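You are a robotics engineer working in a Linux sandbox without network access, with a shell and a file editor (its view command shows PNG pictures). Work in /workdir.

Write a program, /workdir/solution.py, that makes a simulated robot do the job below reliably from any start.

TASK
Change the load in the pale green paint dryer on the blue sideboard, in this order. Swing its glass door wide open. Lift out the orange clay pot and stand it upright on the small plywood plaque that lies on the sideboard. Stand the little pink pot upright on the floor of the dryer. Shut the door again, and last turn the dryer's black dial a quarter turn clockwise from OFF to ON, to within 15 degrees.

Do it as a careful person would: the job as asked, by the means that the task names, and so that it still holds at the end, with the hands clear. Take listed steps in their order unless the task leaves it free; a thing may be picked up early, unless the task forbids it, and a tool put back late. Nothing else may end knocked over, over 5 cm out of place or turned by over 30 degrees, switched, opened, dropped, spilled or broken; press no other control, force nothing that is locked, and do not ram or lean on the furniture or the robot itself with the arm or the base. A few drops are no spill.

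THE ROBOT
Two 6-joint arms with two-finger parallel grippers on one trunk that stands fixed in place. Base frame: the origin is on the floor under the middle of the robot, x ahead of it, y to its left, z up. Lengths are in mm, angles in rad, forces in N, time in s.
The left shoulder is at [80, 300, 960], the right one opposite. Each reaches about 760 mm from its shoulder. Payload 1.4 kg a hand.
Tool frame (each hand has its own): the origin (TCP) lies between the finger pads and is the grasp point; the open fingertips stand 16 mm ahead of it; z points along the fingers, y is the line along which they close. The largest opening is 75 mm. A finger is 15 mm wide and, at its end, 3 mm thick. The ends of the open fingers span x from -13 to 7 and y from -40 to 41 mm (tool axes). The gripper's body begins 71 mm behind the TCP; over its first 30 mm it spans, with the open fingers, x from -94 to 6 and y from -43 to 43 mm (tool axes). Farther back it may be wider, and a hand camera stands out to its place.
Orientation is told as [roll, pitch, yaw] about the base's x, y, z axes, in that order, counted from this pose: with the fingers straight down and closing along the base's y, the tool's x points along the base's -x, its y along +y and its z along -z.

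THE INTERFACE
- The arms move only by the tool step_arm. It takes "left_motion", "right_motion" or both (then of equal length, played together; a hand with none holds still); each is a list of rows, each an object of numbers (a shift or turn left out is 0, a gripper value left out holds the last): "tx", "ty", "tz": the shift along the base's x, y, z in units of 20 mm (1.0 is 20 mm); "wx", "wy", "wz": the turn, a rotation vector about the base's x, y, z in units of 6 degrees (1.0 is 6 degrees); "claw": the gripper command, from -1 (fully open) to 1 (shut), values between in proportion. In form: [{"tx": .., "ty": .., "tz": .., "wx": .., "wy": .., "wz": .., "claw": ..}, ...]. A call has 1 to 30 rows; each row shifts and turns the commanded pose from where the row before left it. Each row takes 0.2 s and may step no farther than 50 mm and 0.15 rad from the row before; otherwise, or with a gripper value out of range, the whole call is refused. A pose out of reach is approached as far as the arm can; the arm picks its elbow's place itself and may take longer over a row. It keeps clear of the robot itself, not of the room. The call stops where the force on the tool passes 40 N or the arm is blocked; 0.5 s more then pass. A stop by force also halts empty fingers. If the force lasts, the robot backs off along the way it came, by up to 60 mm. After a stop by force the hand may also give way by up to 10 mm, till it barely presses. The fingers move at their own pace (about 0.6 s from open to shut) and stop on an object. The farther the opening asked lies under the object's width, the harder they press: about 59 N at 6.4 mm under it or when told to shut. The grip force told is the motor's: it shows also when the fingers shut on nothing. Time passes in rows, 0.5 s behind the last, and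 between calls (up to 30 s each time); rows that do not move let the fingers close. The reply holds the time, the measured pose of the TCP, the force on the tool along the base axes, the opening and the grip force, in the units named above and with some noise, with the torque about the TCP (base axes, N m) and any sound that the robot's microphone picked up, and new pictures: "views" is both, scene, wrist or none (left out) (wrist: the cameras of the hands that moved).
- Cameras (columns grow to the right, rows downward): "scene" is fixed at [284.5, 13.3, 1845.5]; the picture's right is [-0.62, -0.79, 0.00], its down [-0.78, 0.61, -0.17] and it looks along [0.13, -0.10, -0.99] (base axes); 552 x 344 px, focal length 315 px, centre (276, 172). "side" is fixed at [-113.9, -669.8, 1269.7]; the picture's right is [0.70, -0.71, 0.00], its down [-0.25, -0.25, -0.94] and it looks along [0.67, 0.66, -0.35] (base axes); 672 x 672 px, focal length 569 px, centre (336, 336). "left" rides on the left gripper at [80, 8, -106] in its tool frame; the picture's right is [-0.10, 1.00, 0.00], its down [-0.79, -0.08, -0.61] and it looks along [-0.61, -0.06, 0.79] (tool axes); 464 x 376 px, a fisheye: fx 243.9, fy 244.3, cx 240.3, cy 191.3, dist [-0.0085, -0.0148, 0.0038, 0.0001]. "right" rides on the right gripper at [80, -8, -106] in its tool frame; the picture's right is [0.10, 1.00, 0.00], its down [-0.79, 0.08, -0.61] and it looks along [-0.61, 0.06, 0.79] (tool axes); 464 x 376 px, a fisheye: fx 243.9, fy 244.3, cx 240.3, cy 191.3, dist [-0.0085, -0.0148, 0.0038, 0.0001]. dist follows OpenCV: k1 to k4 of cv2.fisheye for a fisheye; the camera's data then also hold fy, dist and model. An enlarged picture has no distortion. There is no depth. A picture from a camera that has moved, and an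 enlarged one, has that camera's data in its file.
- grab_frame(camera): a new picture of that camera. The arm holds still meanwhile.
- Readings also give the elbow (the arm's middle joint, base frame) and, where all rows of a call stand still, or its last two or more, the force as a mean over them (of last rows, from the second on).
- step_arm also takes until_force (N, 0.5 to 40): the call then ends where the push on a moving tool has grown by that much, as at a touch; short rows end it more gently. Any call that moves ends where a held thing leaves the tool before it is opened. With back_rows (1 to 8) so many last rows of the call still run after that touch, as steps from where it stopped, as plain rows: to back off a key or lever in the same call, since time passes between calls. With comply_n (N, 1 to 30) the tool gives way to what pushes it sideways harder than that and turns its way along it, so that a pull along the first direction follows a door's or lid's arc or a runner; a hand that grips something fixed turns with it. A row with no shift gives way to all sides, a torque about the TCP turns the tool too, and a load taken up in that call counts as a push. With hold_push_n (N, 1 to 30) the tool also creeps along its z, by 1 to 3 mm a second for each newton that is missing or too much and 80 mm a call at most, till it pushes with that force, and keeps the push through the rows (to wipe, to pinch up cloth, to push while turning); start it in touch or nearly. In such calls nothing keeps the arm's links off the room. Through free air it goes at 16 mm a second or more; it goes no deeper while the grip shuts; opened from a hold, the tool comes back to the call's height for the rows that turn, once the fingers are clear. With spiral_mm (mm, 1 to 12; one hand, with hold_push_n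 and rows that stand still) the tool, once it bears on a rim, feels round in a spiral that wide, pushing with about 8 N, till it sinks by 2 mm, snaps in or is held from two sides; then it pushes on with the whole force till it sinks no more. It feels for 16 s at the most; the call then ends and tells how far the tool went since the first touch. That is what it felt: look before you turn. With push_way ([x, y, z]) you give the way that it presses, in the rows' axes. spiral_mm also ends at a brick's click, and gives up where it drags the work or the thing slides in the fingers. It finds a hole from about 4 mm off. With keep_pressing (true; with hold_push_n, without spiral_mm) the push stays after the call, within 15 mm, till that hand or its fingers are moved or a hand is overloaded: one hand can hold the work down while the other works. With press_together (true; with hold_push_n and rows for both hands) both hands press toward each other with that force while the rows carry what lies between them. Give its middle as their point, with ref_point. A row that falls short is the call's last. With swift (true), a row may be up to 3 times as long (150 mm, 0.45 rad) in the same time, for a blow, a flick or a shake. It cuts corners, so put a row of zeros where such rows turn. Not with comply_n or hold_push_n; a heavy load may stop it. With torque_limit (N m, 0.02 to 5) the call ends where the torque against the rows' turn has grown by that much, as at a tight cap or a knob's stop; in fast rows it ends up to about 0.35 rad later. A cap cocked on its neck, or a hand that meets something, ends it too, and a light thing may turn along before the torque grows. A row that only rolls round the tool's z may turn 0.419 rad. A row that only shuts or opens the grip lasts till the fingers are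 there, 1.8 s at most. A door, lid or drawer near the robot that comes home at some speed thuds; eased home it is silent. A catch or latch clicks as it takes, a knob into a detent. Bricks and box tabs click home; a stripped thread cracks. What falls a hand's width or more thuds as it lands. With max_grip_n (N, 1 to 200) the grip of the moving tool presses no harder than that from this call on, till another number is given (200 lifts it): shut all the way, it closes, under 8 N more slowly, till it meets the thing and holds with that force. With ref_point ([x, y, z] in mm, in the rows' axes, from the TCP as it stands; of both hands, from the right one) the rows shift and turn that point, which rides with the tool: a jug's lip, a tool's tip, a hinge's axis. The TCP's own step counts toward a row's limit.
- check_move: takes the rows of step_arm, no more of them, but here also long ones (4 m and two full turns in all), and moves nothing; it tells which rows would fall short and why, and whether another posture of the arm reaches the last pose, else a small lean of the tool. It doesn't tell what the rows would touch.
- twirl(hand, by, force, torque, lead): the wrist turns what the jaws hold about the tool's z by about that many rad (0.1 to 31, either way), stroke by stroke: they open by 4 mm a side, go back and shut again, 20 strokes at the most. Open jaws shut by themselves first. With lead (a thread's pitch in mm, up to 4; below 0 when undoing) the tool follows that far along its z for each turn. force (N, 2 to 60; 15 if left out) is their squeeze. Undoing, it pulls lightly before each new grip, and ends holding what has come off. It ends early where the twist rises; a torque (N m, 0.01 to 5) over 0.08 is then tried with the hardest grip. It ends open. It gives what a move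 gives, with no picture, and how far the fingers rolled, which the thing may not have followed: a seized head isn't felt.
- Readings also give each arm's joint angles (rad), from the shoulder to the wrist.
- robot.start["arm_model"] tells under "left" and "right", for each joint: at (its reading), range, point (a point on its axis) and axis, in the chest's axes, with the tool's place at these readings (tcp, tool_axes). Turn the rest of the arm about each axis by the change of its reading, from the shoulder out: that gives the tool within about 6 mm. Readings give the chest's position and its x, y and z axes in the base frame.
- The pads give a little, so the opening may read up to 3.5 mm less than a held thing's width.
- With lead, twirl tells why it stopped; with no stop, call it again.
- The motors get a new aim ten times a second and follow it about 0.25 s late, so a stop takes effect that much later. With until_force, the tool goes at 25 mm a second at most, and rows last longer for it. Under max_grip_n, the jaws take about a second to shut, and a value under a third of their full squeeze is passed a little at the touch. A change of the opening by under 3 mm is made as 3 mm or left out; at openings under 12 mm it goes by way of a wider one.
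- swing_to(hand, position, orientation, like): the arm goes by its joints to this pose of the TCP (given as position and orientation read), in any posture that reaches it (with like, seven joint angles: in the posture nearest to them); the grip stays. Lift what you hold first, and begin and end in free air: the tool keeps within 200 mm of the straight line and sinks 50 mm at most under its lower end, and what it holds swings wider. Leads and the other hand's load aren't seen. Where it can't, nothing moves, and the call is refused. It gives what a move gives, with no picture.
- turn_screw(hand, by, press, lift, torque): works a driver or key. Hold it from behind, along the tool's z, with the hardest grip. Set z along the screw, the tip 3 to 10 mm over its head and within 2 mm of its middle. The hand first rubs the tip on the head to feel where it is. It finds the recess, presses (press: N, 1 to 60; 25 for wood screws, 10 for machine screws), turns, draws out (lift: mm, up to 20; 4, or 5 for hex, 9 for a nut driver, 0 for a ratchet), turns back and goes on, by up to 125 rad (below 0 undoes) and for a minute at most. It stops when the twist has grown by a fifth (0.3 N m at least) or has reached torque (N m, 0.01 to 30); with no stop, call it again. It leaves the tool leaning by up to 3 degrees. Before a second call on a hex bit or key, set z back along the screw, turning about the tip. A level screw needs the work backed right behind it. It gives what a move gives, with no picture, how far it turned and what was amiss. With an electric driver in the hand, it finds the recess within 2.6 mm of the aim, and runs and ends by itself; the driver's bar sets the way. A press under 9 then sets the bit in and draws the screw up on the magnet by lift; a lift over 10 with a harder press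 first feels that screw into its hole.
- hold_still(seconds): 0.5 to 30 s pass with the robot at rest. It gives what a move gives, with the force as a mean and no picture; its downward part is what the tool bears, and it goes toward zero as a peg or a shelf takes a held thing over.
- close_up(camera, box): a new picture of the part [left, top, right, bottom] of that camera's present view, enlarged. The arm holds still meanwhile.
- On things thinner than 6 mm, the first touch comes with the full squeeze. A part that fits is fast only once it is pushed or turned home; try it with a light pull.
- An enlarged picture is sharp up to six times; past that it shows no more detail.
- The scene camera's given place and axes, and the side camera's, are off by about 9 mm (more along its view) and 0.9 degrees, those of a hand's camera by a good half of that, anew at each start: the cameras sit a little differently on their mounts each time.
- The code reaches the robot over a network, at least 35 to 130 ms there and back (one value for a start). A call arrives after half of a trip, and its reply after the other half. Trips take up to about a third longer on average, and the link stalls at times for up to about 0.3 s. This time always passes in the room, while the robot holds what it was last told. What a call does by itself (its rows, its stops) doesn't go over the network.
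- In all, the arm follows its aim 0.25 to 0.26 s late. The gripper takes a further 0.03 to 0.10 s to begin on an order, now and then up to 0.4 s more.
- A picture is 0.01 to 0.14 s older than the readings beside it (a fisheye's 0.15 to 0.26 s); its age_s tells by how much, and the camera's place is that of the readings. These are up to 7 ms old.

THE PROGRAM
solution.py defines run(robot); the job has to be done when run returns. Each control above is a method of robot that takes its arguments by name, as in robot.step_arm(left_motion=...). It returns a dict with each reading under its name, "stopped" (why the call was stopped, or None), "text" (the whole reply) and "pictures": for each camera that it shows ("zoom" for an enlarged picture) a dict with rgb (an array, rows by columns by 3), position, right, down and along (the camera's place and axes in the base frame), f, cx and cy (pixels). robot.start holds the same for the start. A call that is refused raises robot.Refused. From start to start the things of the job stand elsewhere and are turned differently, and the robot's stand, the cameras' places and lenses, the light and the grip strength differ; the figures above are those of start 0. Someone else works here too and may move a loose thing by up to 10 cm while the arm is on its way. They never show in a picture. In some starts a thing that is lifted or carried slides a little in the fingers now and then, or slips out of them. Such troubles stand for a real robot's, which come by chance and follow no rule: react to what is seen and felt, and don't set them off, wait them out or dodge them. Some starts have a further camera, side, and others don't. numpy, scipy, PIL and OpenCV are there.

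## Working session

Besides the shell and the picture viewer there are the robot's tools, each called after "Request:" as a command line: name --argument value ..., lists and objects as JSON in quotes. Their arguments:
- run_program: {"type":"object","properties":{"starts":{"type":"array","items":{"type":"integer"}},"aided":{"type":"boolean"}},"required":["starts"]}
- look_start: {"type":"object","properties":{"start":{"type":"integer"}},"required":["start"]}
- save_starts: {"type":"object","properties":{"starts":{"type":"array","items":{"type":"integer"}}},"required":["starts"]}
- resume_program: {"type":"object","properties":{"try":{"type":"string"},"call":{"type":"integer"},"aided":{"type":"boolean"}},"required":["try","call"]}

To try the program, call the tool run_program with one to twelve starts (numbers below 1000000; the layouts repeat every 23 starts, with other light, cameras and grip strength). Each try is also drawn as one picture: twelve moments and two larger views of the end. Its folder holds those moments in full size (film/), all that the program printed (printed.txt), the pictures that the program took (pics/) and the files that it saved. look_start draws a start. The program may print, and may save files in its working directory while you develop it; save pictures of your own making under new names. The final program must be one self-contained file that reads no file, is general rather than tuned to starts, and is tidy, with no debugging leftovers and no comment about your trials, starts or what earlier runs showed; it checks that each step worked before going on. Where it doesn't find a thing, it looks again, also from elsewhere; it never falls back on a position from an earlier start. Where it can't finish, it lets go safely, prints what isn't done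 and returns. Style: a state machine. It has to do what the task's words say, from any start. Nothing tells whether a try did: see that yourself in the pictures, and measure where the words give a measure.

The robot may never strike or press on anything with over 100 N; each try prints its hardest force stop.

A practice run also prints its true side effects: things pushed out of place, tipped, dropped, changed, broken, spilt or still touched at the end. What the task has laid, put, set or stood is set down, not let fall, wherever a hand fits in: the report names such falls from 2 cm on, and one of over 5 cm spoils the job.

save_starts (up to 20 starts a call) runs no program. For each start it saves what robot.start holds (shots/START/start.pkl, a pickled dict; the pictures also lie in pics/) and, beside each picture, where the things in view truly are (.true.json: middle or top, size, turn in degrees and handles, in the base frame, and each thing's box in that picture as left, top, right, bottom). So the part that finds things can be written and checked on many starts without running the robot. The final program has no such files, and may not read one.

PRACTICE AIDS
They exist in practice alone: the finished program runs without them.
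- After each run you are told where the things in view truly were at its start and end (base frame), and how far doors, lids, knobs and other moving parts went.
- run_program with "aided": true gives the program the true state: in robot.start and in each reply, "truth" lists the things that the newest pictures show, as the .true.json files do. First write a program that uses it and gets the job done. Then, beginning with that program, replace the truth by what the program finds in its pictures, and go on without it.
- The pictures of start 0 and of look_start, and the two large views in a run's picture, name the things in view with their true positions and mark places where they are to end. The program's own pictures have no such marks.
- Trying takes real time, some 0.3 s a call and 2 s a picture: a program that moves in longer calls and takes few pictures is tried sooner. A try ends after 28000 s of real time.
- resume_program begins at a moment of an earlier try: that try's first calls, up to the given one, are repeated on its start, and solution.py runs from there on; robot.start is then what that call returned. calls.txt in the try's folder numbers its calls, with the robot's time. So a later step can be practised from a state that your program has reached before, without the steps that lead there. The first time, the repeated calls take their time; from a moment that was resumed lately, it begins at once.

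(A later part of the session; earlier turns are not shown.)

```bash
cd /workdir; cat src/c_site.py src/d_things.py
```

```text
# ---------------------------------------------------------------- the dryer and the sideboard

def swung(angle):
    """The door's pose when it is open by so many degrees."""
    return about(HINGE, -Z * np.radians(angle))


def outline(box, eye, colour, rounding):
    """The samples of the silhouette of a box with rounded edges."""
    edges = []
    for along in range(3):
        i, j = (along + 1) % 3, (along + 2) % 3
        for a, b in np.ndindex(2, 2):
            inward, start, span = np.zeros(3), box[0].copy(), np.eye(3)[along] * np.ptp(box[:, along])
            inward[[i, j]] = 1 - 2 * a, 1 - 2 * b
            start[[i, j]] = box[a, i], box[b, j]
            faces = (eye - start) * inward < 0
            if faces[i] != faces[j]:
                across = np.cross(span, eye - start)
                start += rounding * (inward - across * np.sign(across @ inward) / np.linalg.norm(across))
                edges.append(edge(start, start + span, inward, colour))
    return np.vstack(edges)


def rectangle(box, x, colours, inward):
    """The samples of a box's right, left, lower and upper edge in a plane across x."""
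    (_, right, low), (_, left, high) = box
    ends = [((right, low), (right, high), Y), ((left, low), (left, high), -Y),
            ((right, low), (left, low), Z), ((right, high), (left, high), -Z)]
    return [edge([x, *start], [x, *end], inward * way, colour) for (start, end, way), colour in zip(ends, colours)]


def body_edges(eye, shut):
    """The samples of the dryer's outline, display, cavity and dial that an eye can see."""
    box = outline(BODY, eye, GREEN, ROUNDING)
    edges = rectangle(DISPLAY, 0, [GREEN, GREEN, BRIGHT, BRIGHT], -1)
    if shut:
        edges.append(box[(box[:, 0] > 5) | (box[:, 2] > DOOR[1, 2] + 5) | (box[:, 1] < DOOR[0, 1] - 5)])
    else:
        back = np.vstack(rectangle(CAVITY, CAVITY[1, 0], [GREEN + .4 * BRIGHT] * 4, -1))
        mouth = eye + (back[:, :3] - eye) * eye[0] / (eye[0] - CAVITY[1, 0])
        through = ((mouth > CAVITY[0] + 2) & (mouth < CAVITY[1] - 2))[:, 1:].all(1)
        edges += [box, back[through], *rectangle(CAVITY, 0, [BRIGHT] * 4, -1)[::3]]
    for angle in np.arange(0, 2 * np.pi, np.pi / 8):
        out = np.array([0, np.cos(angle), np.sin(angle)])
        place = DIAL + DIAL_RADIUS * out
        if (eye - place) @ out > 0 and out[2] > -.3:
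            edges.append(np.r_[place, np.cross(X, out), out, BRIGHT])
    return np.vstack(edges)


def door_edges(eye, shut):
    """The samples of the door's frame and of its handle, for an eye in the door's frame."""
    near, far = DOOR[:, 0] if eye[0] < DOOR[0, 0] else DOOR[::-1, 0]
    colours = [CREAM if shut else UNTINTED] * 4
    edges = []
    for front, back in zip(rectangle(PANE, near, colours, -1), rectangle(PANE, far, colours, -1)):
        edges.append(front if (front[0, :3] - eye) @ front[0, 6:9] < 0 else back)
    if shut:
        edges += [front for front in rectangle(DOOR, near, colours, 1) if (front[0, :3] - eye) @ front[0, 6:9] < 0]
    frame_edges = np.vstack(edges)
    edges = [frame_edges[~behind(eye, frame_edges[:, :3], HANDLE)]]
    if eye[0] < DOOR[0, 0]:
        middle, radius = BAR.mean(0) * [1, 1, 0], np.ptp(BAR[:, 0]) / 2
        out = np.cross(Z, eye - middle) / np.linalg.norm((eye - middle)[:2])
        edges += [edge(*(middle + way * radius + np.outer(BAR[:, 2], Z)), way, BRIGHT, 5) for way in (out, -out)]
    return np.vstack(edges)


class Belief:
    """A Kalman filter over the site's place, the sideboard's edges, the door's angle and the arms' errors."""
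    SITE, FRONT, BACK, END, SKEW, ANGLE = slice(0, 4), 4, 5, 6, 7, 8
    OFFSETS = {'left': slice(9, 15), 'right': slice(21, 27)}
    MOUNT = {'left': slice(15, 21), 'right': slice(27, 33)}

    def __init__(self, start):
        self.chains = {side: Chain(start, side) for side in self.OFFSETS}
        self.joints = {side: Reading(start, side).joints for side in self.OFFSETS}
        arm = [.035] * 6 + [3, 3, 7] + [.009] * 3
        spread = np.array([300, 300, 200, .2, 40, 80, 80, .004, .3] + arm + arm)
        self.state, self.cover = np.zeros(len(spread)), np.diag(spread ** 2)
        self.state[[self.FRONT, self.BACK, self.END]] = -100, 350, 200
        self.steps = np.array([.1, .1, .1, 1e-4, .1, .1, .1, 1e-4, .02] + 2 * ([1e-4] * 6 + [.1] * 3 + [1e-4] * 3))

    def site(self, state=None):
        """The site frame's pose in the base frame."""
        x = (self.state if state is None else state)[self.SITE]
        return frame(x[:3], turn(Z * x[3]))

    def sideboard(self, state=None):
        """The frame, within the site frame, along whose axes the sideboard's edges run."""
        return frame(axes=turn(Z * (self.state if state is None else state)[self.SKEW]))

    def tool(self, side, reading, state=None):
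        """The tool's true pose in the site frame."""
        state, chain = self.state if state is None else state, self.chains[side]
        error = chain.forward(reading.joints + state[self.OFFSETS[side]]) @ inverse(chain.forward(reading.joints))
        return inverse(self.site(state)) @ error @ reading.pose

    def mount(self, picture, state=None):
        """A camera's true pose in its tool's frame."""
        error = (self.state if state is None else state)[self.MOUNT[picture.side]]
        return picture.mount @ frame(error[:3], turn(error[3:]))

    def camera(self, picture, state=None):
        """A camera's true pose in the site frame."""
        return self.tool(picture.side, picture.reading, state) @ self.mount(picture, state)

    def update(self, miss, noise, start=None):
        """Take in a measurement, given as what a state misses it by; tells the largest miss that is left."""
        state = self.state if start is None else start
        for _ in range(4):
            jacobian = slopes(miss, state, self.steps)
            scatter = jacobian @ self.cover @ jacobian.T + noise ** 2 * np.eye(len(jacobian))
            gain = self.cover @ jacobian.T @ np.linalg.inv(scatter)
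            state = self.state - gain @ (miss(state) + jacobian @ (self.state - state))
        if np.abs(miss(state)).max() > 4 * noise:
            return False
        self.state, self.cover = state, self.cover - gain @ jacobian @ self.cover
        return True

    def loosen(self, index, spread):
        self.cover[index, index] += np.diag(np.square(spread)) if np.ndim(spread) else spread ** 2

    def allow_slide(self, distance):
        """Allow for the dryer's having slid on the sideboard by about so many mm."""
        for forward, backward, scale in ((0, [self.FRONT, self.BACK], 1), (1, self.END, 1), (3, self.SKEW, .004)):
            way = np.zeros(len(self.state))
            way[forward], way[backward] = 1, -1
            self.cover += np.outer(way, way) * (distance * scale) ** 2

    def calibrate(self, picture):
        """Find how the camera sits on its hand from where it sees the fingertips."""
        found = picture.fingertips()
        return found is not None and self.update(
            lambda x: (picture.project(apply(inverse(self.mount(picture, x)), found[0])) - found[1]).ravel(), .4)

    def spot(self, picture):
        """Find the dryer roughly, by the extent of the largest green patch."""
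        picture.hide_gripper(self.mount(picture))
        patches = blobs(ndimage.binary_dilation(ndimage.binary_opening(picture.greenish()), iterations=6), 2500)
        if not patches:
            return False
        ways = np.array([[np.cos(a), np.sin(a)] for a in np.arange(0, 2 * np.pi, np.pi / 4)])
        extent = (patches[0] @ ways.T).max(0) - [6, 4] * 4
        corners = np.array([[BODY[i, 0], BODY[j, 1], BODY[k, 2]] for i, j, k in np.ndindex(2, 2, 2)])
        distance = picture.focal[1] * np.ptp(BODY[:, 2]) / (extent[2] + extent[6]) + BODY[1, 0] / 2
        start = self.state.copy()
        middle = distance * picture.rays(patches[0].mean(0))
        start[:3] = apply(picture.reading.pose @ picture.mount, middle) - BODY.mean(0)
        if not self.state[:3].any():
            self.state = start

        def miss(state):
            return (picture.project(apply(inverse(self.camera(picture, state)), corners)) @ ways.T).max(0) - extent
        return self.update(miss, 6, start)

    def parts(self, state):
        """The poses of the dryer, its door and the sideboard's front, back and left edge."""
        shifts = X * state[self.FRONT], X * state[self.BACK], Y * state[self.END]
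        return [np.eye(4), swung(state[self.ANGLE]), *(self.sideboard(state) @ frame(shift) for shift in shifts)]

    def visible(self, eye, state, sideboard):
        """Each part's samples that an eye can see."""
        front, back, end, angle = state[[self.FRONT, self.BACK, self.END, self.ANGLE]]
        poses = self.parts(state)
        to_door = inverse(poses[1])
        parts = [body_edges(eye, angle < 25), door_edges(apply(to_door, eye), angle < 25),
                 np.vstack([edge([0, end, z], [0, -700, z], Z, BRIGHT, 15) for z in (0, -SLAB)]),
                 edge([0, end, 0], [0, -700, 0], -X, BLUE, 15), edge([front, 0, 0], [back, 0, 0], -Y, BLUE, 15)]
        for k in (0, 2, 3, 4):
            points = apply(poses[k], parts[k][:, :3])
            hidden = np.any([behind(apply(to_door, eye), apply(to_door, points), box)
                             for box in (HANDLE, DOOR + [[-2], [2]])], 0)
            if k:
                hidden |= behind(eye, points, BODY + [[-10], [10]]) | (not sideboard)
            parts[k] = parts[k][~hidden]
        return parts

    def observe(self, picture, bodies=(), sideboard=True, least=30):
        """Correct the filter by the edges in a picture; tells how many samples matched, or 0 if too few did."""
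        side = picture.side
        travel = np.abs(picture.reading.joints - self.joints[side])
        self.joints[side] = picture.reading.joints
        self.loosen(self.OFFSETS[side], np.full(6, .002 + .008 * min(1, travel.max())))
        self.loosen(self.ANGLE, .3 * (self.door > 5))
        self.allow_slide(.4)
        picture.hide_gripper(self.mount(picture))
        picture = picture.without(bodies, inverse(self.camera(picture)), 5)

        def poses(state):
            view = inverse(self.camera(picture, state))
            return [view @ pose for pose in self.parts(state)]

        def edges(state):
            return self.visible(self.camera(picture, state)[:3, 3], state, sideboard)
        fit = Matcher(picture, poses, edges, self.steps).fit(self.state, self.cover, 1.5)
        if fit.found.sum() < max(least, .55 * fit.seen.sum()):
            return 0
        self.state, self.cover = fit.state, (fit.cover + fit.cover.T) / 2
        return fit.found.sum()

    def acquire(self, picture):
        """Find the dryer in a hand's first picture; tells whether that worked."""
        before = self.state, self.cover.copy()
        first = not self.state[:3].any()
        if self.spot(picture) and (not first or self.observe(picture, sideboard=False)) and self.observe(picture):
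            return True
        self.state, self.cover = before
        return False

    def rediscover(self, picture, angles, bodies=()):
        """Find a dryer that has slid, with its door near one of the angles; tells whether that worked."""
        trials = []
        for angle, slide in product(angles, (6, 18)):
            trial = copy.deepcopy(self)
            trial.expect_door(angle, 3)
            trial.allow_slide(slide)
            trials.append((trial.observe(picture, bodies, least=80), trial))
        matches, best = max(trials, key=lambda trial: trial[0])
        if matches:
            self.state, self.cover, self.joints = best.state, best.cover, best.joints
        return matches > 0

    @property
    def door(self):
        return self.state[self.ANGLE]

    def expect_door(self, angle, spread):
        """Forget the door's angle but for a rough guess."""
        self.state[self.ANGLE] = angle
        self.cover[self.ANGLE] = self.cover[:, self.ANGLE] = 0
        self.loosen(self.ANGLE, spread)

    def dial(self, picture):
        """How many degrees clockwise the dial's white mark stands from OFF, or None."""
        angles = np.arange(-60, 151)
        ways = np.c_[np.zeros(len(angles)), -np.sin(np.radians(angles)), np.cos(np.radians(angles))]
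        points = DIAL + X * KNOB[0, 0] + ways[:, None] * np.arange(8, 13.1, .5)[:, None]
        pixels = picture.project(apply(inverse(self.camera(picture)), points))
        shine = ndimage.gaussian_filter1d(sample(picture.rgb.mean(2), pixels).mean(1), 3)
        mark = shine[30:-30] / (np.maximum(shine[:-60], shine[60:]) + 3)
        return angles[30 + mark.argmax()] if mark.max() > 1.4 else None


# ---------------------------------------------------------------- the loose things

def convincing(fit, share):
    """Whether enough of a thing's outline is in view, and this share of that was found."""
    return fit.seen.mean() > .35 and fit.found.sum() > share * fit.seen.sum()


class Thing:
    """A loose thing on level ground, and what is known of its place.

    Its tint is a hue, a spread of hue, and the least and the most saturation; its colour weighs red, green and blue.
    """
    place = cover = fallen = None
    yaw, share, known = 0, 0, False  # the share is how much of its outline the last sighting found
    views = (48, 100, 120),  # for a close look: the hand's pitch, and how far back from the thing and up it is

    def lay(self, place, cover=4 * np.eye(3)):
        """Note where the thing is."""
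        self.place, self.cover, self.known = place, cover, True

    def faces(self, eye, places):
        """Which of the places an eye looks down on steeply enough to make the thing out."""
        return (eye - places)[..., 2] > self.least_slope * apart(eye, places)

    def tinted(self, picture, view, places):
        """At which of the places the thing's colour shows."""
        columns, rows = picture.project(apply(view, places + self.probes()[0].mean(0))).T
        mask = ndimage.binary_dilation(picture.tinted(*self.tint) & (picture.free > 0), iterations=2)
        return ndimage.map_coordinates(mask, [rows, columns], order=0)

    def scan(self, picture, view, poses):
        """The poses at which the thing's colour best fills its shape and stays out of its surroundings."""
        if not poses:
            return []
        poses, (inside, outside) = np.array(poses), self.probes()
        views = view @ poses
        points = np.vstack([inside, outside]) @ views[:, :3, :3].transpose(0, 2, 1) + views[:, None, :3, 3]
        pixels = picture.project(points)
        hits, seen = sample(picture.tinted(*self.tint) * np.float32(picture.free), pixels), sample(picture.free, pixels)
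        k, best = len(inside), []
        score = hits[:, :k].sum(1) / (.8 * seen[:, :k].sum(1) + .2 * k) - hits[:, k:].sum(1) / (seen[:, k:].sum(1) + 1)
        while score.max() > .3 and len(best) < 3:
            best.append(poses[score.argmax()])
            score[apart(poses[:, :3, 3], best[-1][:3, 3]) < 50] = 0
        return best

    def guesses(self, picture, view, places):
        """The best poses on some places, each turned with its x away from the eye."""
        rays = places - inverse(view)[:3, 3]
        poses = [frame(place, turn(Z * np.arctan2(y, x))) for place, (x, y, _) in zip(places, rays)]
        return self.scan(picture, view, poses)

    def fit(self, picture, view, pose, spread):
        """Fit the thing's edges, from a pose that is off by about so much; the fit's state is the new pose."""
        def posed(state):
            return pose @ frame(state[:3], turn(state[3:]))

        def edges(state):
            return self.edges(inverse(view @ posed(state))[:3, 3])
        rows = edges(np.zeros(6))
        within = picture.project(apply(view @ pose, rows[:, :3] + 7 * rows[:, 6:9]))
        matcher = Matcher(picture.likened(within, self.tint, self.colour), lambda state: [view @ posed(state)],
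                          lambda state: [edges(state)], [.1] * 3 + [1e-3] * 3, self.inset)
        fit = matcher.fit(np.zeros(6), np.diag(np.square(spread)), 1.)
        return fit._replace(state=posed(fit.state))

    def find(self, picture, view, places):
        """Look for the thing where it was and on the places, and take in what shows; tells whether it does."""
        eye = inverse(view)[:3, 3]
        places = places[self.faces(eye, places) & self.tinted(picture, view, places)]
        fits = [self.fit(picture, view, pose, self.spread) for pose in self.guesses(picture, view, places)]
        scored = [(fit.found.sum(), fit) for fit in fits if convincing(fit, .65) and fit.found.mean() > .45]
        if self.place is not None and self.faces(eye, self.place):
            fit = self.fit(picture, view, upright(self.place, self.yaw), np.multiply(self.spread, .45))
            scored += [(fit.found.sum() + 6, fit)] if convincing(fit, .6) else []
        if scored:
            fit = max(scored, key=lambda option: option[0])[1]
            self.share = fit.found.mean()
            self.merge(fit.state, eye)
        return bool(scored)

    def merge(self, pose, eye):
        """Weigh a sighting against the known place; its range is less sure from afar and where little shows."""
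        place, self.yaw = pose[:3, 3], heading(pose)
        ray = (place - eye) * [1, 1, 0]
        cover = (np.outer(ray, ray) / (140 * self.share ** 2) ** 2 + np.eye(3)) / self.share ** 2
        if self.known:
            prior, miss = self.cover + 6 * np.eye(3), place - self.place
            weight = np.linalg.inv(prior + cover)
            if miss @ weight @ miss < 12:
                place, cover = self.place + prior @ weight @ miss, prior - prior @ weight @ prior
        self.lay(place, cover)


class Pot(Thing):
    """A flower pot: a cone under a straight rim band. Its frame stands in the middle of its foot.

    Its sizes are the radii of the foot, of the cone's top and of the band, and the heights of the band's two edges.
    """
    spread, inset, least_slope = (8, 8, 1.1, .01, .01, .01), .72, -.1

    def __init__(self, name, sizes, tint, colour):
        self.name, self.tint, self.colour = name, tint, colour
        self.foot, self.neck, self.radius, self.band, self.height = sizes
        self.opening = min(75, 2 * self.radius + 14)
        self.fallen = Fallen(self)

    def hull(self, count=16):
        """Points on the pot's outside, so many to a ring."""
        ring = circle(count)
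        return np.vstack([ring * self.foot, ring * (self.foot + self.neck) / 2 + Z * self.band / 2,
                          ring * self.radius + Z * self.band, ring * self.radius + Z * self.height])

    def grip(self, pitch, rise, roll):
        """The pot's pose in the frame of a tool whose fingers end at this share of its height."""
        dip = 16 * np.sin(np.radians(pitch)) + 7 * np.cos(np.radians(pitch))
        return inverse(aim(Z * (dip + rise * self.height), 0, pitch) @ upright([0, 0, 0], roll))

    def probes(self):
        """Points that show inside and outside the pot when it is seen along x."""
        levels = [(self.foot, .1), ((self.foot + self.neck) / 2, .4), (self.radius, .87)]
        inside = [[0, k * (radius - 3), z * self.height] for radius, z in levels for k in (-1, -.5, 0, .5, 1)]
        outside = [[0, k * (radius + 6), z * self.height] for radius, z in levels for k in (-1, 1)]
        return (np.array(inside + [[3 - self.foot, 0, 2], [0, 0, self.height - 3]]),
                np.array(outside + [[-self.foot - 4, 0, -4], [self.radius, 0, self.height + 12]]))

    def edges(self, eye):
        """The samples of the silhouette, for an eye in the pot's frame."""
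        bearing, distance = np.arctan2(eye[1], eye[0]), max(np.hypot(*eye[:2]), 2 * self.radius)

        def out(angle):
            return np.array([np.cos(bearing + angle), np.sin(bearing + angle), 0])
        rows = []
        for sign in (-1, 1):
            way = out(sign * np.arccos(min(.95, (self.foot + (self.neck - self.foot) * eye[2] / self.band) / distance)))
            top = max(4, .9 * self.band - self.radius * .45 * max(0, eye[2] - self.band) / distance)
            radius = np.interp(top, [0, self.band], [self.foot, self.neck])
            rows.append(edge(way * self.foot, way * radius + Z * top, -way, BRIGHT, 3))
            way = out(sign * np.arccos(self.radius / distance))
            rows.append(edge(way * self.radius + Z * self.band, way * self.radius + Z * self.height, -way, BRIGHT, 3))
        for angle in np.linspace(-1.05, 1.05, 13):
            for radius, z, far, inward in ((self.foot, 0, eye[2] < 0, Z),
                                           (self.radius, self.height, eye[2] > self.height, -Z)):
                way = out(angle + np.pi * far)
                rows.append(np.r_[way * radius + Z * z, np.cross(Z, way), inward, BRIGHT])
        return np.vstack(rows)

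    def in_hand(self, picture, mount, held):
        """The pot's pose in the tool's frame, found near the one it had; None where it doesn't show there."""
        picture = picture.beside(self.tint)
        near, far = (self.fit(picture, inverse(mount), held, (x, 1.5, z, .03, .08, .01)) for x, z in ((4, 5), (9, 11)))
        fit = far if far.found.sum() > near.found.sum() + 3 else near
        return fit.state if convincing(fit, .7) else None


class Fallen(Thing):
    """A pot on its side. Its frame lies on the ground under the band's middle, and x leads from mouth to foot."""
    spread, inset, least_slope = (8, 8, 1.1, .01, .01, .25), .72, -.3
    views = (62, 40, 150), (58, 85, 200), (56, 140, 260)

    def __init__(self, pot):
        self.name, self.tint, self.colour, self.radius = pot.name, pot.tint, pot.colour, pot.radius
        lean, middle = np.arctan2(pot.band, pot.radius - pot.foot), (pot.band + pot.height) / 2
        self.rest = frame(np.sin(lean) * np.array([middle, 0, pot.foot]), turn(-Y * lean))  # the pot's own frame
        self.middle, self.points = apply(self.rest, Z * middle), apply(self.rest, pot.hull(48))

    def probes(self):
        """Points that show inside and outside the pot when it is seen along x, whichever way it points."""
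        ring = np.roll(circle(12), 1, 1) * self.radius
        return self.middle + np.vstack([ring * .3, ring * .7]), self.middle + ring * 1.5

    def edges(self, eye):
        """The samples of the silhouette: its outermost point in each direction across the view."""
        ahead, rays = (self.middle - eye) / np.linalg.norm(self.middle - eye), self.points - eye
        outs = circle(48)[:, :2] @ np.linalg.svd([ahead])[2][1:]
        places = self.points[(outs @ rays.T / (rays @ ahead)).argmax(1)]
        return np.hstack([places, np.cross(ahead, outs), -outs, np.tile(BRIGHT, (len(outs), 1))])

    def guesses(self, picture, view, places):
        poses = [] if self.known else super().guesses(picture, view, places)[:2]
        return [pose @ upright([0, 0, 0], yaw) for pose in poses for yaw in range(0, 360, 30)]

    def find(self, picture, view, places):
        """The pot's mouth is full of shadows, so only the edges round its colour count."""
        return super().find(picture.beside(self.tint, hollow=True), view, places)


class Plaque(Thing):
    """The plywood plaque: a board with one pointed end. Its frame lies in the middle of its top."""
    name, tint, colour, radius, height = 'plaque', (46, 20, .14, .62), (.7, .3, -.8), 48, 6
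    spread, inset, least_slope = (8, 8, 1.5, .003, .003, .2), .2, .18
    CORNERS = np.array([[-43, -30, 0], [37, -30, 0], [49, 0, 0], [37, 30, 0], [-43, 30, 0]], float)

    def probes(self):
        rim = np.vstack(np.linspace(self.CORNERS, np.roll(self.CORNERS, -1, 0), 3, endpoint=False, axis=1))
        return np.vstack([rim * .85, rim[::3] * .4]), rim * 1.35 - Z * 4

    def edges(self, eye):
        rows = []
        for start, end in zip(self.CORNERS, np.roll(self.CORNERS, -1, 0)):
            inward = np.cross(Z, end - start) / np.linalg.norm(end - start)
            drop = Z * self.height * ((eye - start) @ inward < 0)
            rows.append(edge(start - drop, end - drop, inward, BRIGHT, 5))
        return np.vstack(rows)

    def guesses(self, picture, view, places):
        poses = [upright(place, yaw) for place in places[::len(places) // 800 + 1] for yaw in range(0, 360, 15)]
        return [pose @ upright([0, 0, 0], flip) for pose in self.scan(picture, view, poses) for flip in (0, 180)]


def clay_pot():
    return Pot('orange pot', (18.6, 29, 33, 42, 56.4), (24, 13, .58, 1), (.9, -1.1, -.1))


def pink_pot():
    return Pot('pink pot', (13.6, 21.2, 23.9, 30, 40.4), (345, 24, .22, .72), (1, -1.4, .4))
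```

```bash
cd /workdir; cat src/e_arm.py src/f_plan.py
```

```text
# ---------------------------------------------------------------- the arms

def blend(start, end, pace):
    """The poses of a straight way, at most pace mm and a matching turn apart."""
    step = gap(start, end)
    count = int(max(np.linalg.norm(step[:3]) / pace, np.linalg.norm(step[3:]) / min(.1, pace / 200))) + 1
    return [moved(start, step * (k + 1) / count) for k in range(count)]


def through(corners, pace):
    """The poses of a way through some corners."""
    legs = [leg for leg in zip(corners, corners[1:]) if not np.allclose(*leg, rtol=0, atol=1e-6)]
    return [pose for leg in legs for pose in blend(*leg, pace)]


def shifted(pose, shift):
    return frame(shift) @ pose


def backed(pose, distance, rise=0):
    """A tool pose drawn back level by so many mm, and raised."""
    ahead = pose[:3, 2] * [1, 1, 0]
    return shifted(pose, Z * rise - distance * ahead / np.linalg.norm(ahead))


def upright(place, yaw):
    return frame(place, turn(Z * np.radians(yaw)))


def heading(pose):
    return np.degrees(np.arctan2(pose[1, 0], pose[0, 0]))


def apart(one, other):
    """The level distance between two places."""
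    return np.linalg.norm(np.subtract(one, other)[..., :2], axis=-1)


class Arm:
    """Moves one tool to true poses in the site frame, leading each joint by the slack of its friction."""
    SLACK = np.array([.003, .011, .007, .006, .003, .004])

    def __init__(self, robot, side, belief):
        self.robot, self.side, self.belief, self.chain = robot, side, belief, belief.chains[side]
        self.sign = 1 if side == 'left' else -1
        self.reading = Reading(robot.start, side)
        self.command, self.goal = self.reading.pose, self.reading.joints
        self.slack, self.rising = np.array([-self.SLACK, self.SLACK]), np.zeros(6, int)
        self.stopped, self.adrift, self.parked = None, False, False
        self.pot = self.held = self.origin = None  # the load, its pose in the tool's frame and where it came from
        self.span = 0                              # how wide the fingers stood when they were last known to hold it

    @property
    def pose(self):
        return self.belief.tool(self.side, self.reading)

    def bearing(self, place):
        """The yaw, in degrees, at which the arm points straight at a place."""
        way = place - apply(inverse(self.belief.site()) @ self.chain.chest, self.chain.points[0])
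        return np.degrees(np.arctan2(way[1], way[0]))

    def course(self, poses, leeway):
        """The joints' readings for some poses in turn; None if one is farther out of reach than the leeway."""
        course, site, offsets = [self.reading.joints], self.belief.site(), self.belief.state[Belief.OFFSETS[self.side]]
        for pose in poses:
            joints, miss = self.chain.solve(site @ pose, course[-1], offsets)
            if miss > leeway:
                return None
            course.append(joints)
        return course

    def reaches(self, poses, leeway=.3):
        return self.course(poses, leeway) is not None

    def call(self, rows, views='none', **options):
        """Send rows, and note the readings and any stop."""
        reply = self.robot.step_arm(**{self.side + '_motion': rows}, views=views, **options)
        self.reading = Reading(reply, self.side)
        self.stopped = reply['stopped'] or next((key for key in reply if 'out of reach' in key), None)
        if self.stopped:
            self.reading = Reading(self.robot.hold_still(seconds=1), self.side)
            self.command, self.adrift = self.reading.pose, True
            self.span = np.inf if 'left the tool' in self.stopped else self.span
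        return reply

    def resume(self):
        """A stop leaves the robot's own aim unsure: take it from where a move through free air has ended."""
        self.call([{}] * 3)
        self.command, self.adrift = moved(self.command, gap(self.chain.forward(self.goal), self.reading.pose)), False

    def drive(self, commands):
        """Send poses as the readings count them."""
        rows, self.parked = [], False
        for command in through([self.command, *commands], 45):
            step = gap(self.command, command)
            values = np.r_[step[:3] / 20, np.degrees(step[3:]) / 6].tolist()
            rows.append(dict(zip(('tx', 'ty', 'tz', 'wx', 'wy', 'wz'), values)))
            self.command = command
        rows.append({})
        for first in range(0, len(rows), 30):
            self.call(rows[first:first + 30])
            if self.stopped:
                raise Trouble(f'the {self.side} hand was stopped: {self.stopped}')

    def follow(self, poses):
        """Go through true poses."""
        joints, commands = self.course(poses, 7), []
        if joints is None:
            raise Trouble(f'the {self.side} hand cannot reach {poses[-1][:3, 3].round()}')
        for before, self.goal in zip(joints, joints[1:]):
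            self.rising = np.where(np.abs(self.goal - before) > .001, self.goal > before, self.rising)
            commands.append(self.chain.forward(self.goal + self.slack[self.rising, range(6)]))
        self.drive(commands)

    def move(self, pose, pace):
        self.follow(blend(self.pose, pose, pace))

    def learn(self):
        """Correct the slack by how far the joints fell short of a slow move through free air."""
        self.slack[self.rising, range(6)] += .7 * (self.goal - self.reading.joints)
        self.slack = self.slack.clip(np.outer([-3.5, -1], self.SLACK), np.outer([1, 3.5], self.SLACK))

    def reach(self, pose, pace=10, tolerance=1.8, by=()):
        """Go to a pose and correct the miss; a miss that stays comes from a touch, and tells nothing of the slack."""
        slack = self.slack.copy()
        for k in range(4):
            self.follow(through([self.pose, *(() if k else by), pose], pace))
            self.learn()
            if np.linalg.norm(gap(self.pose, pose)[:3]) < tolerance:
                return
        self.slack = slack

    def open(self, width=75):
        if abs(self.reading.width - width) > 2:
            self.call([{'claw': 1 - width / 37.5}, {}, {}, {}])

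    def close(self, force):
        """Grip with a force; tells the width of what is held."""
        self.call([{'claw': 1}, {}, {}, {}, {}], max_grip_n=force)
        self.span = self.reading.width
        return self.span

    def holds(self):
        """Whether the fingers still stand as they did on their load."""
        return abs(self.reading.width - self.span) < 6

    def picture(self):
        return Picture(self.call([{}], views='wrist'), self.side)


# ---------------------------------------------------------------- keeping clear

def shell(*sections):
    """Points on the surface of a body through rectangular sections, each given as z, two x and two y."""
    points = []
    for near, far in zip(sections, sections[1:]):
        cuts = np.linspace(near, far, int(abs(near[0] - far[0]) / 15) + 2)
        for k, (z, *sides) in enumerate(cuts):
            xs, ys = np.meshgrid(*(np.linspace(a, b, int(abs(b - a) / 16) + 2) for a, b in (sides[:2], sides[2:])))
            outer = np.isin(xs, sides[:2]) | np.isin(ys, sides[2:]) | (k == 0)
            points.append(np.c_[xs[outer], ys[outer], np.full(outer.sum(), z)])
    return np.vstack(points)


def drum(middle, axis, radius, length):
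    """Points on the side of a cylinder that lies along the tool's x, y or z."""
    ring = [np.roll([0, np.cos(a), np.sin(a)], axis) * radius for a in np.arange(0, 2 * np.pi, np.pi / 8)]
    stations = np.linspace(-length / 2, length / 2, length // 12 + 2)
    return np.vstack([middle + np.eye(3)[axis] * along + ring for along in stations])


@lru_cache
def hand(width):
    """Points on a gripper, its wrist and its camera, in the tool's frame."""
    finger = shell((16, -6, 7, 0, 3), (-20, -46, 8, 0, 14), (-54, -91, 8, 0, 24), (-66, -91, 8, 0, 26)) + Y * width / 2
    body = (shell((-70, -92, 8, -44, 44), (-85, -92, 8, -44, 44)),
            shell((-85, -91, -70, -22, 22), (-115, -91, -70, -22, 22)))
    wrist = drum([-44, 0, -140], 2, 29, 110), drum([-118.5, 0, -166.5], 0, 28.5, 63), drum([-44, 0, -240], 1, 32, 70)
    camera = drum([86, 0, -113], 1, 16.5, 36), np.linspace([0, 0, -122], [75, 0, -112], 6)
    return np.vstack([finger, finger * [1, -1, 1], *body, *wrist, *camera])


def strain(clearances, ease):
    """The cost of passing obstacles at these distances; it fades over some times the ease."""
    return 2000 * np.exp(-clearances / ease).sum(-1)


# The pot's pose in the site frame and in the tool's frame, the way in and the fingers' opening.
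Grasp = namedtuple('Grasp', 'cost pose held approach opening')


class Room:
    """Chooses grasps and ways that keep a hand and its load clear of what stands about."""
    # Ways from a grasp outward: how far back and how far up.
    LEVEL = (0, 0), (22, 4), (45, 12), (62, 30), (78, 55)
    STEEP = (0, 0), (12, 16), (30, 34), (48, 48), (68, 62)
    DEEP = (0, 0), (25, 0), (55, 1), (115, 5), (145, 30)
    # Kinds of grasp: extra cost, way in, pitches, and the rise and roll of the grip.
    GRASPS = [(0, LEVEL, (27, 30, 33, 37, 42, 49), .25, 0), (80, LEVEL, (24, 27, 30, 33, 37, 42, 49), .4, 0),
              (80, STEEP, (32, 37, 42, 49, 57, 67), .25, 0), (130, STEEP, (32, 37, 42, 49, 57), .42, 9),
              (130, STEEP, (32, 37, 42, 49, 57), .42, -9), (190, STEEP, (32, 37, 42, 49, 57), .42, 16),
              (190, STEEP, (32, 37, 42, 49, 57), .42, -16)]
    # Pitches and heights over the dryer's floor at which the hand fits between its ceiling and the sideboard.
    FLAT = (15, 51.6), (17, 47.8), (20, 43), (24, 36)
    # Ways of setting a pot down: extra cost, degrees of lean and mm over the ground.
    CONCESSIONS = [(0, 0, 0), (200, 3, 0), (200, -3, 0), (250, 0, 4),
                   (400, 3, 4), (400, -3, 4), (500, 7, 2), (500, -7, 2)]
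    # The costs up to which a way is tight, barely free, or may brush the dryer.
    TIGHT, TOO_TIGHT, BRUSHING = 400, 1300, 3600
    # The pose from which the dial is read, and the fingers' opening round its ridge.
    FACING_DIAL, OFF_RIDGE = aim(DIAL - 85 * X, 0, 20), 30

    def __init__(self, belief, pots, plaque):
        self.belief, self.pots, self.plaque = belief, pots, plaque

    def fixtures(self):
        """The obstacles that stay in place: each one's frame, its box and the radius that widens it sideways."""
        front, back, end = self.belief.state[[Belief.FRONT, Belief.BACK, Belief.END]]
        found = [(self.belief.sideboard(), np.array([[front, -1000, -400], [back, end, 0]]), 0), (np.eye(4), KNOB, 0)]
        for axis, side in ((0, 1), (1, 0), (1, 1), (2, 0), (2, 1)):
            wall = BODY.copy()
            wall[1 - side, axis] = CAVITY[side, axis]
            found.append((np.eye(4), wall, 0))
        return found + [(swung(self.belief.door), box, 0) for box in (DOOR, HANDLE)]

    def loose(self, ignored):
        """The pots and the plaque as obstacles."""
        return [(frame(thing.place * [1, 1, thing is not self.plaque]), np.outer([0, thing.height], Z), thing.radius)
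                for thing in (*self.pots, self.plaque) if thing.place is not None and thing is not ignored]

    def clearances(self, poses, points, ignored=None, fixtures=True):
        """How far points that ride on each of the poses stay from each obstacle."""
        poses, points, columns = np.array(poses), np.c_[points, np.ones(len(points))].T.astype(np.float32), []
        for pose, box, radius in (self.fixtures() if fixtures else []) + self.loose(ignored):
            local = (frame(-box.mean(0)) @ inverse(pose) @ poses)[:, :3].astype(np.float32) @ points
            half = np.float32(np.ptp(box, axis=0)[:, None] / 2)
            x, y, z = np.square((np.abs(local) - half).clip(0)).transpose(1, 0, 2)
            level = np.square((np.sqrt(x + y) - radius).clip(0)) if radius else x + y
            columns.append(np.sqrt((level + z).min(1)))
        return np.stack(columns, 1)

    def ground(self, thing):
        """The places at which a thing may stand."""
        front, back, end = self.belief.state[[Belief.FRONT, Belief.BACK, Belief.END]]
        xs, ys = np.meshgrid(np.arange(front, min(back, 220), 5), np.arange(-720, end, 5))
        places = apply(self.belief.sideboard(), np.c_[xs.ravel(), ys.ravel(), np.zeros(xs.size)])
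        inside, covered = (((places > box[0]) & (places < box[1]))[:, :2].all(1) for box in (CAVITY, BODY))
        places[inside, 2] = FLOOR
        places = places[inside | ~covered]
        if thing is self.plaque:
            places = places[places[:, 2] == 0] + Z * thing.height
        elif self.plaque.place is not None:
            places[apart(places, self.plaque.place) < 35, 2] = self.plaque.height
        return places

    def grasp(self, arm, pot, held, places, approach, limit, opening=None, turns=range(-55, 56, 5)):
        """The best upright pose of a pot, on one of the places, that an open hand reaches and leaves freely."""
        opening, spare = opening or pot.opening, 0 if approach is self.DEEP else 4
        options = [(rank, turned, upright(place, arm.bearing(place) + turned))
                   for rank, place in enumerate(places) for turned in turns]
        ways = [[backed(pose @ inverse(held), *step) for step in ((0, spare), *approach)] for _, _, pose in options]
        gaps = self.clearances(np.concatenate(ways), hand(opening), pot).reshape(len(ways), len(ways[0]), -1).min(1)
        extras, best = np.array([6 * rank + (turned / 9) ** 2 for rank, turned, _ in options]), None
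        for bound, k in sorted(zip(strain(gaps, 2.5) + extras, range(len(ways)))):
            if bound < limit and arm.reaches([shifted(ways[k][0], spare * (2 * X + Z)), *ways[k]]):
                least = self.clearances(through(ways[k], 8), hand(opening), pot).min(0).clip(None, gaps[k])
                cost = strain(least, 2.5) + extras[k]
                if cost < limit and least.min() > 1:
                    best, limit = Grasp(cost, options[k][2], held, approach, opening), cost
        return best

    def fetch(self, arm, pot):
        """The best flat grasp of a pot deep in the dryer or by its wall, short of its middle if need be; or None."""
        options = []
        for (pitch, height), short in product(self.FLAT, (0, 8, 14, 19, 23, 27, 30)):
            beyond = max(0, short - 15) / pot.radius
            opening, extra = 2 * pot.radius * np.sqrt(1 - beyond ** 2) + 6, 8 * short + 12000 * beyond ** 2
            limit = min([self.BRUSHING] + [option.cost - extra for option in options])
            if height < pot.height + 5 and (beyond == 0 or height > pot.band):
                held = inverse(aim([-short, 0, height], 0, pitch))
                grasp = self.grasp(arm, pot, held, [pot.place], self.DEEP, limit, opening)
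                options += [grasp._replace(cost=grasp.cost + extra)] if grasp else []
        return min(options, key=lambda option: option.cost, default=None)

    def transfer(self, arm, pot, places, limit):
        """The best grasp of a pot that lets the arm set it on one of the places, or None."""
        options = []
        for extra, approach, pitches, *grip in self.GRASPS:
            if any(option.cost < 2.2 * extra for option in options):
                break
            for pitch in pitches:
                take = self.grasp(arm, pot, pot.grip(pitch, *grip), [pot.place], approach, limit)
                put = take and self.grasp(arm, pot, take.held, places, self.LEVEL, self.TIGHT)
                if put:
                    options.append(take._replace(cost=take.cost + put.cost + extra + ((pitch - 38) / 4) ** 2))
        return min(options, key=lambda option: option.cost, default=None)

    def righting(self, arm, pot):
        """The best grasp of a fallen pot by its band, and the pose in which the hand then stands it up."""
        fallen, options = pot.fallen, []
        places = np.array([[x, y, 0] for y in range(-60, -560, -25) for x in (-64, -78)])
        gaps = self.clearances([upright(place + 5 * Z, arm.bearing(place)) for place in places], fallen.points, pot)
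        places = sorted(places[gaps.min(1) > 4], key=lambda place: abs(arm.bearing(place) - 8))
        turns = [(fallen.yaw - arm.bearing(fallen.place) + 180) % 360 - 180]
        for pitch in range(-3, 22, 6):
            held = inverse(aim(fallen.middle, 0, pitch))
            take = self.grasp(arm, pot, held, [fallen.place], self.STEEP, self.TOO_TIGHT, turns=turns)
            put = take and self.grasp(arm, pot, held @ fallen.rest, places, self.LEVEL, self.TIGHT, turns=(-20, 0, 20))
            options += [(take.cost + put.cost + 3 * abs(pitch - 9), take, put)] if put else []
        if not options:
            raise Trouble(f'the {pot.name} cannot be stood up as it lies')
        return min(options, key=lambda option: option[0])[1:]

    def delivery(self, arm, places):
        """How to set the held pot on one of the places, and the way there; if need be it leans or hovers a little."""
        options = []
        for extra, lean, hover in self.CONCESSIONS:
            limit = min([self.TOO_TIGHT] + [put.cost - extra for put, _ in options])
            held = arm.held @ frame(-hover * Z, turn(Y * np.radians(lean)))
            put = limit > 0 and self.grasp(arm, arm.pot, held, places, self.LEVEL, limit)
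            way = put and self.carriage(arm, held, put.pose)
            if way:
                options.append((put._replace(cost=put.cost + extra), way))
        if not options:
            raise Trouble(f'the {arm.pot.name} cannot be set down as it is held')
        return options[-1]

    def carriage(self, arm, held, goal):
        """The tool's poses on the lowest clear way that takes the held pot to just over an upright pose, or None."""
        start, tool = arm.pose @ held, inverse(held)
        points = apply(tool, np.vstack([hand(round(arm.reading.width)), apply(arm.held, arm.pot.hull())]))
        heights = np.array([12, 18, 24, 26, 29, 33, 42, 54, 68, 82])
        (x0, y0), (x1, y1), options = start[:2, 3], goal[:2, 3], []
        for lane in [None] + [-78, -66, -45, -15, 20] * int(abs(y1 - y0) > 40):
            corners = np.array([[x0, y0], [x1, y1]] if lane is None else [[x0, y0], [lane, y0], [lane, y1], [x1, y1]])
            legs = [np.linspace(a, b, int(apart(a, b) / 12) + 1, endpoint=False) for a, b in zip(corners, corners[1:])]
            track = np.vstack([*legs, corners[-1]])
            strides = np.r_[0, apart(track[1:], track[:-1])]
            progress = np.r_[0, np.cumsum(np.abs(np.diff(track, axis=0)) @ [.2, 1] + 1e-6)]
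            yaws = np.interp(progress, progress[[0, -1]], [heading(start), heading(goal)])
            poses = np.array([[upright([*place, z], yaw) for z in heights] for place, yaw in zip(track, yaws)])
            costs = strain(self.clearances(np.concatenate(poses), points, arm.pot), 2).reshape(len(track), -1) + heights
            chosen = range(len(track)), ndimage.maximum_filter1d(costs.argmin(1), 3)
            if costs[chosen][2:].max(initial=0) < self.TOO_TIGHT:
                options.append((costs[chosen] @ strides, [pose @ tool for pose in poses[chosen]]))
        return next((way for _, way in sorted(options, key=lambda option: option[0]) if arm.reaches(way, 5)), None)

    def twisting(self, arm, angle):
        """Where to look from, how to turn the dial from an angle to its stop, and the way out, clear of the pots."""
        options, angles = [], np.radians([*np.linspace(angle, 93, 24), 45, 98])
        for yaw, pitch in product((0, -5, -10, -15, -20), (12, 6, 0)):
            grasp = aim(DIAL + [-30, 0, 1], yaw, pitch)
            *way, midway, beyond = (about(DIAL, X * turned) @ grasp for turned in angles)
            out = [shifted(way[-1], -20 * X), shifted(midway, -40 * X), self.FACING_DIAL]
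            gaps = np.vstack([self.clearances(poses, hand(width), fixtures=False)
                              for poses, width in ((way, 10), (through([way[-1], *out], 12), self.OFF_RIDGE))]).min(0)
            if gaps.min() > 0 and arm.reaches([*way, beyond, shifted(out[0], -15 * X)]):
                options.append((strain(gaps, 2.5) - yaw - 3 * pitch, backed(way[0], 24, 12 - pitch), way, out))
        if not options:
            raise Trouble('there is no room for the hand to turn the dial')
        return min(options, key=lambda option: option[0])[1:]

    def passage(self, arm, goal):
        """The poses of the best way of an empty hand to a pose: straight, or back, up, over and down."""
        start, points, options = arm.pose, hand(round(arm.reading.width)), []
        exits = start, backed(start, 55), backed(start, 130), shifted(start, -90 * X)
        for *ends, height in product(exits, (goal, backed(goal, 55)), (0, 120, 200, 290)):
            tops = [shifted(pose, Z * max(0, height - pose[2, 3])) for pose in ends]
            corners = [start, ends[0], *tops, ends[1], goal]
            way = [start] + through(corners, 18)
            gaps = self.clearances(way, points)
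            if (gaps >= np.minimum(3, gaps[[0, -1]].min(0) - 1)).all():
                options.append((len(way) + strain(gaps, 4).sum(), corners))
        for _, corners in sorted(options, key=lambda option: option[0]):
            way = through(corners, 22)
            if arm.reaches(way, 3):
                return way
        raise Trouble(f'there is no clear way for the {arm.side} hand')
```

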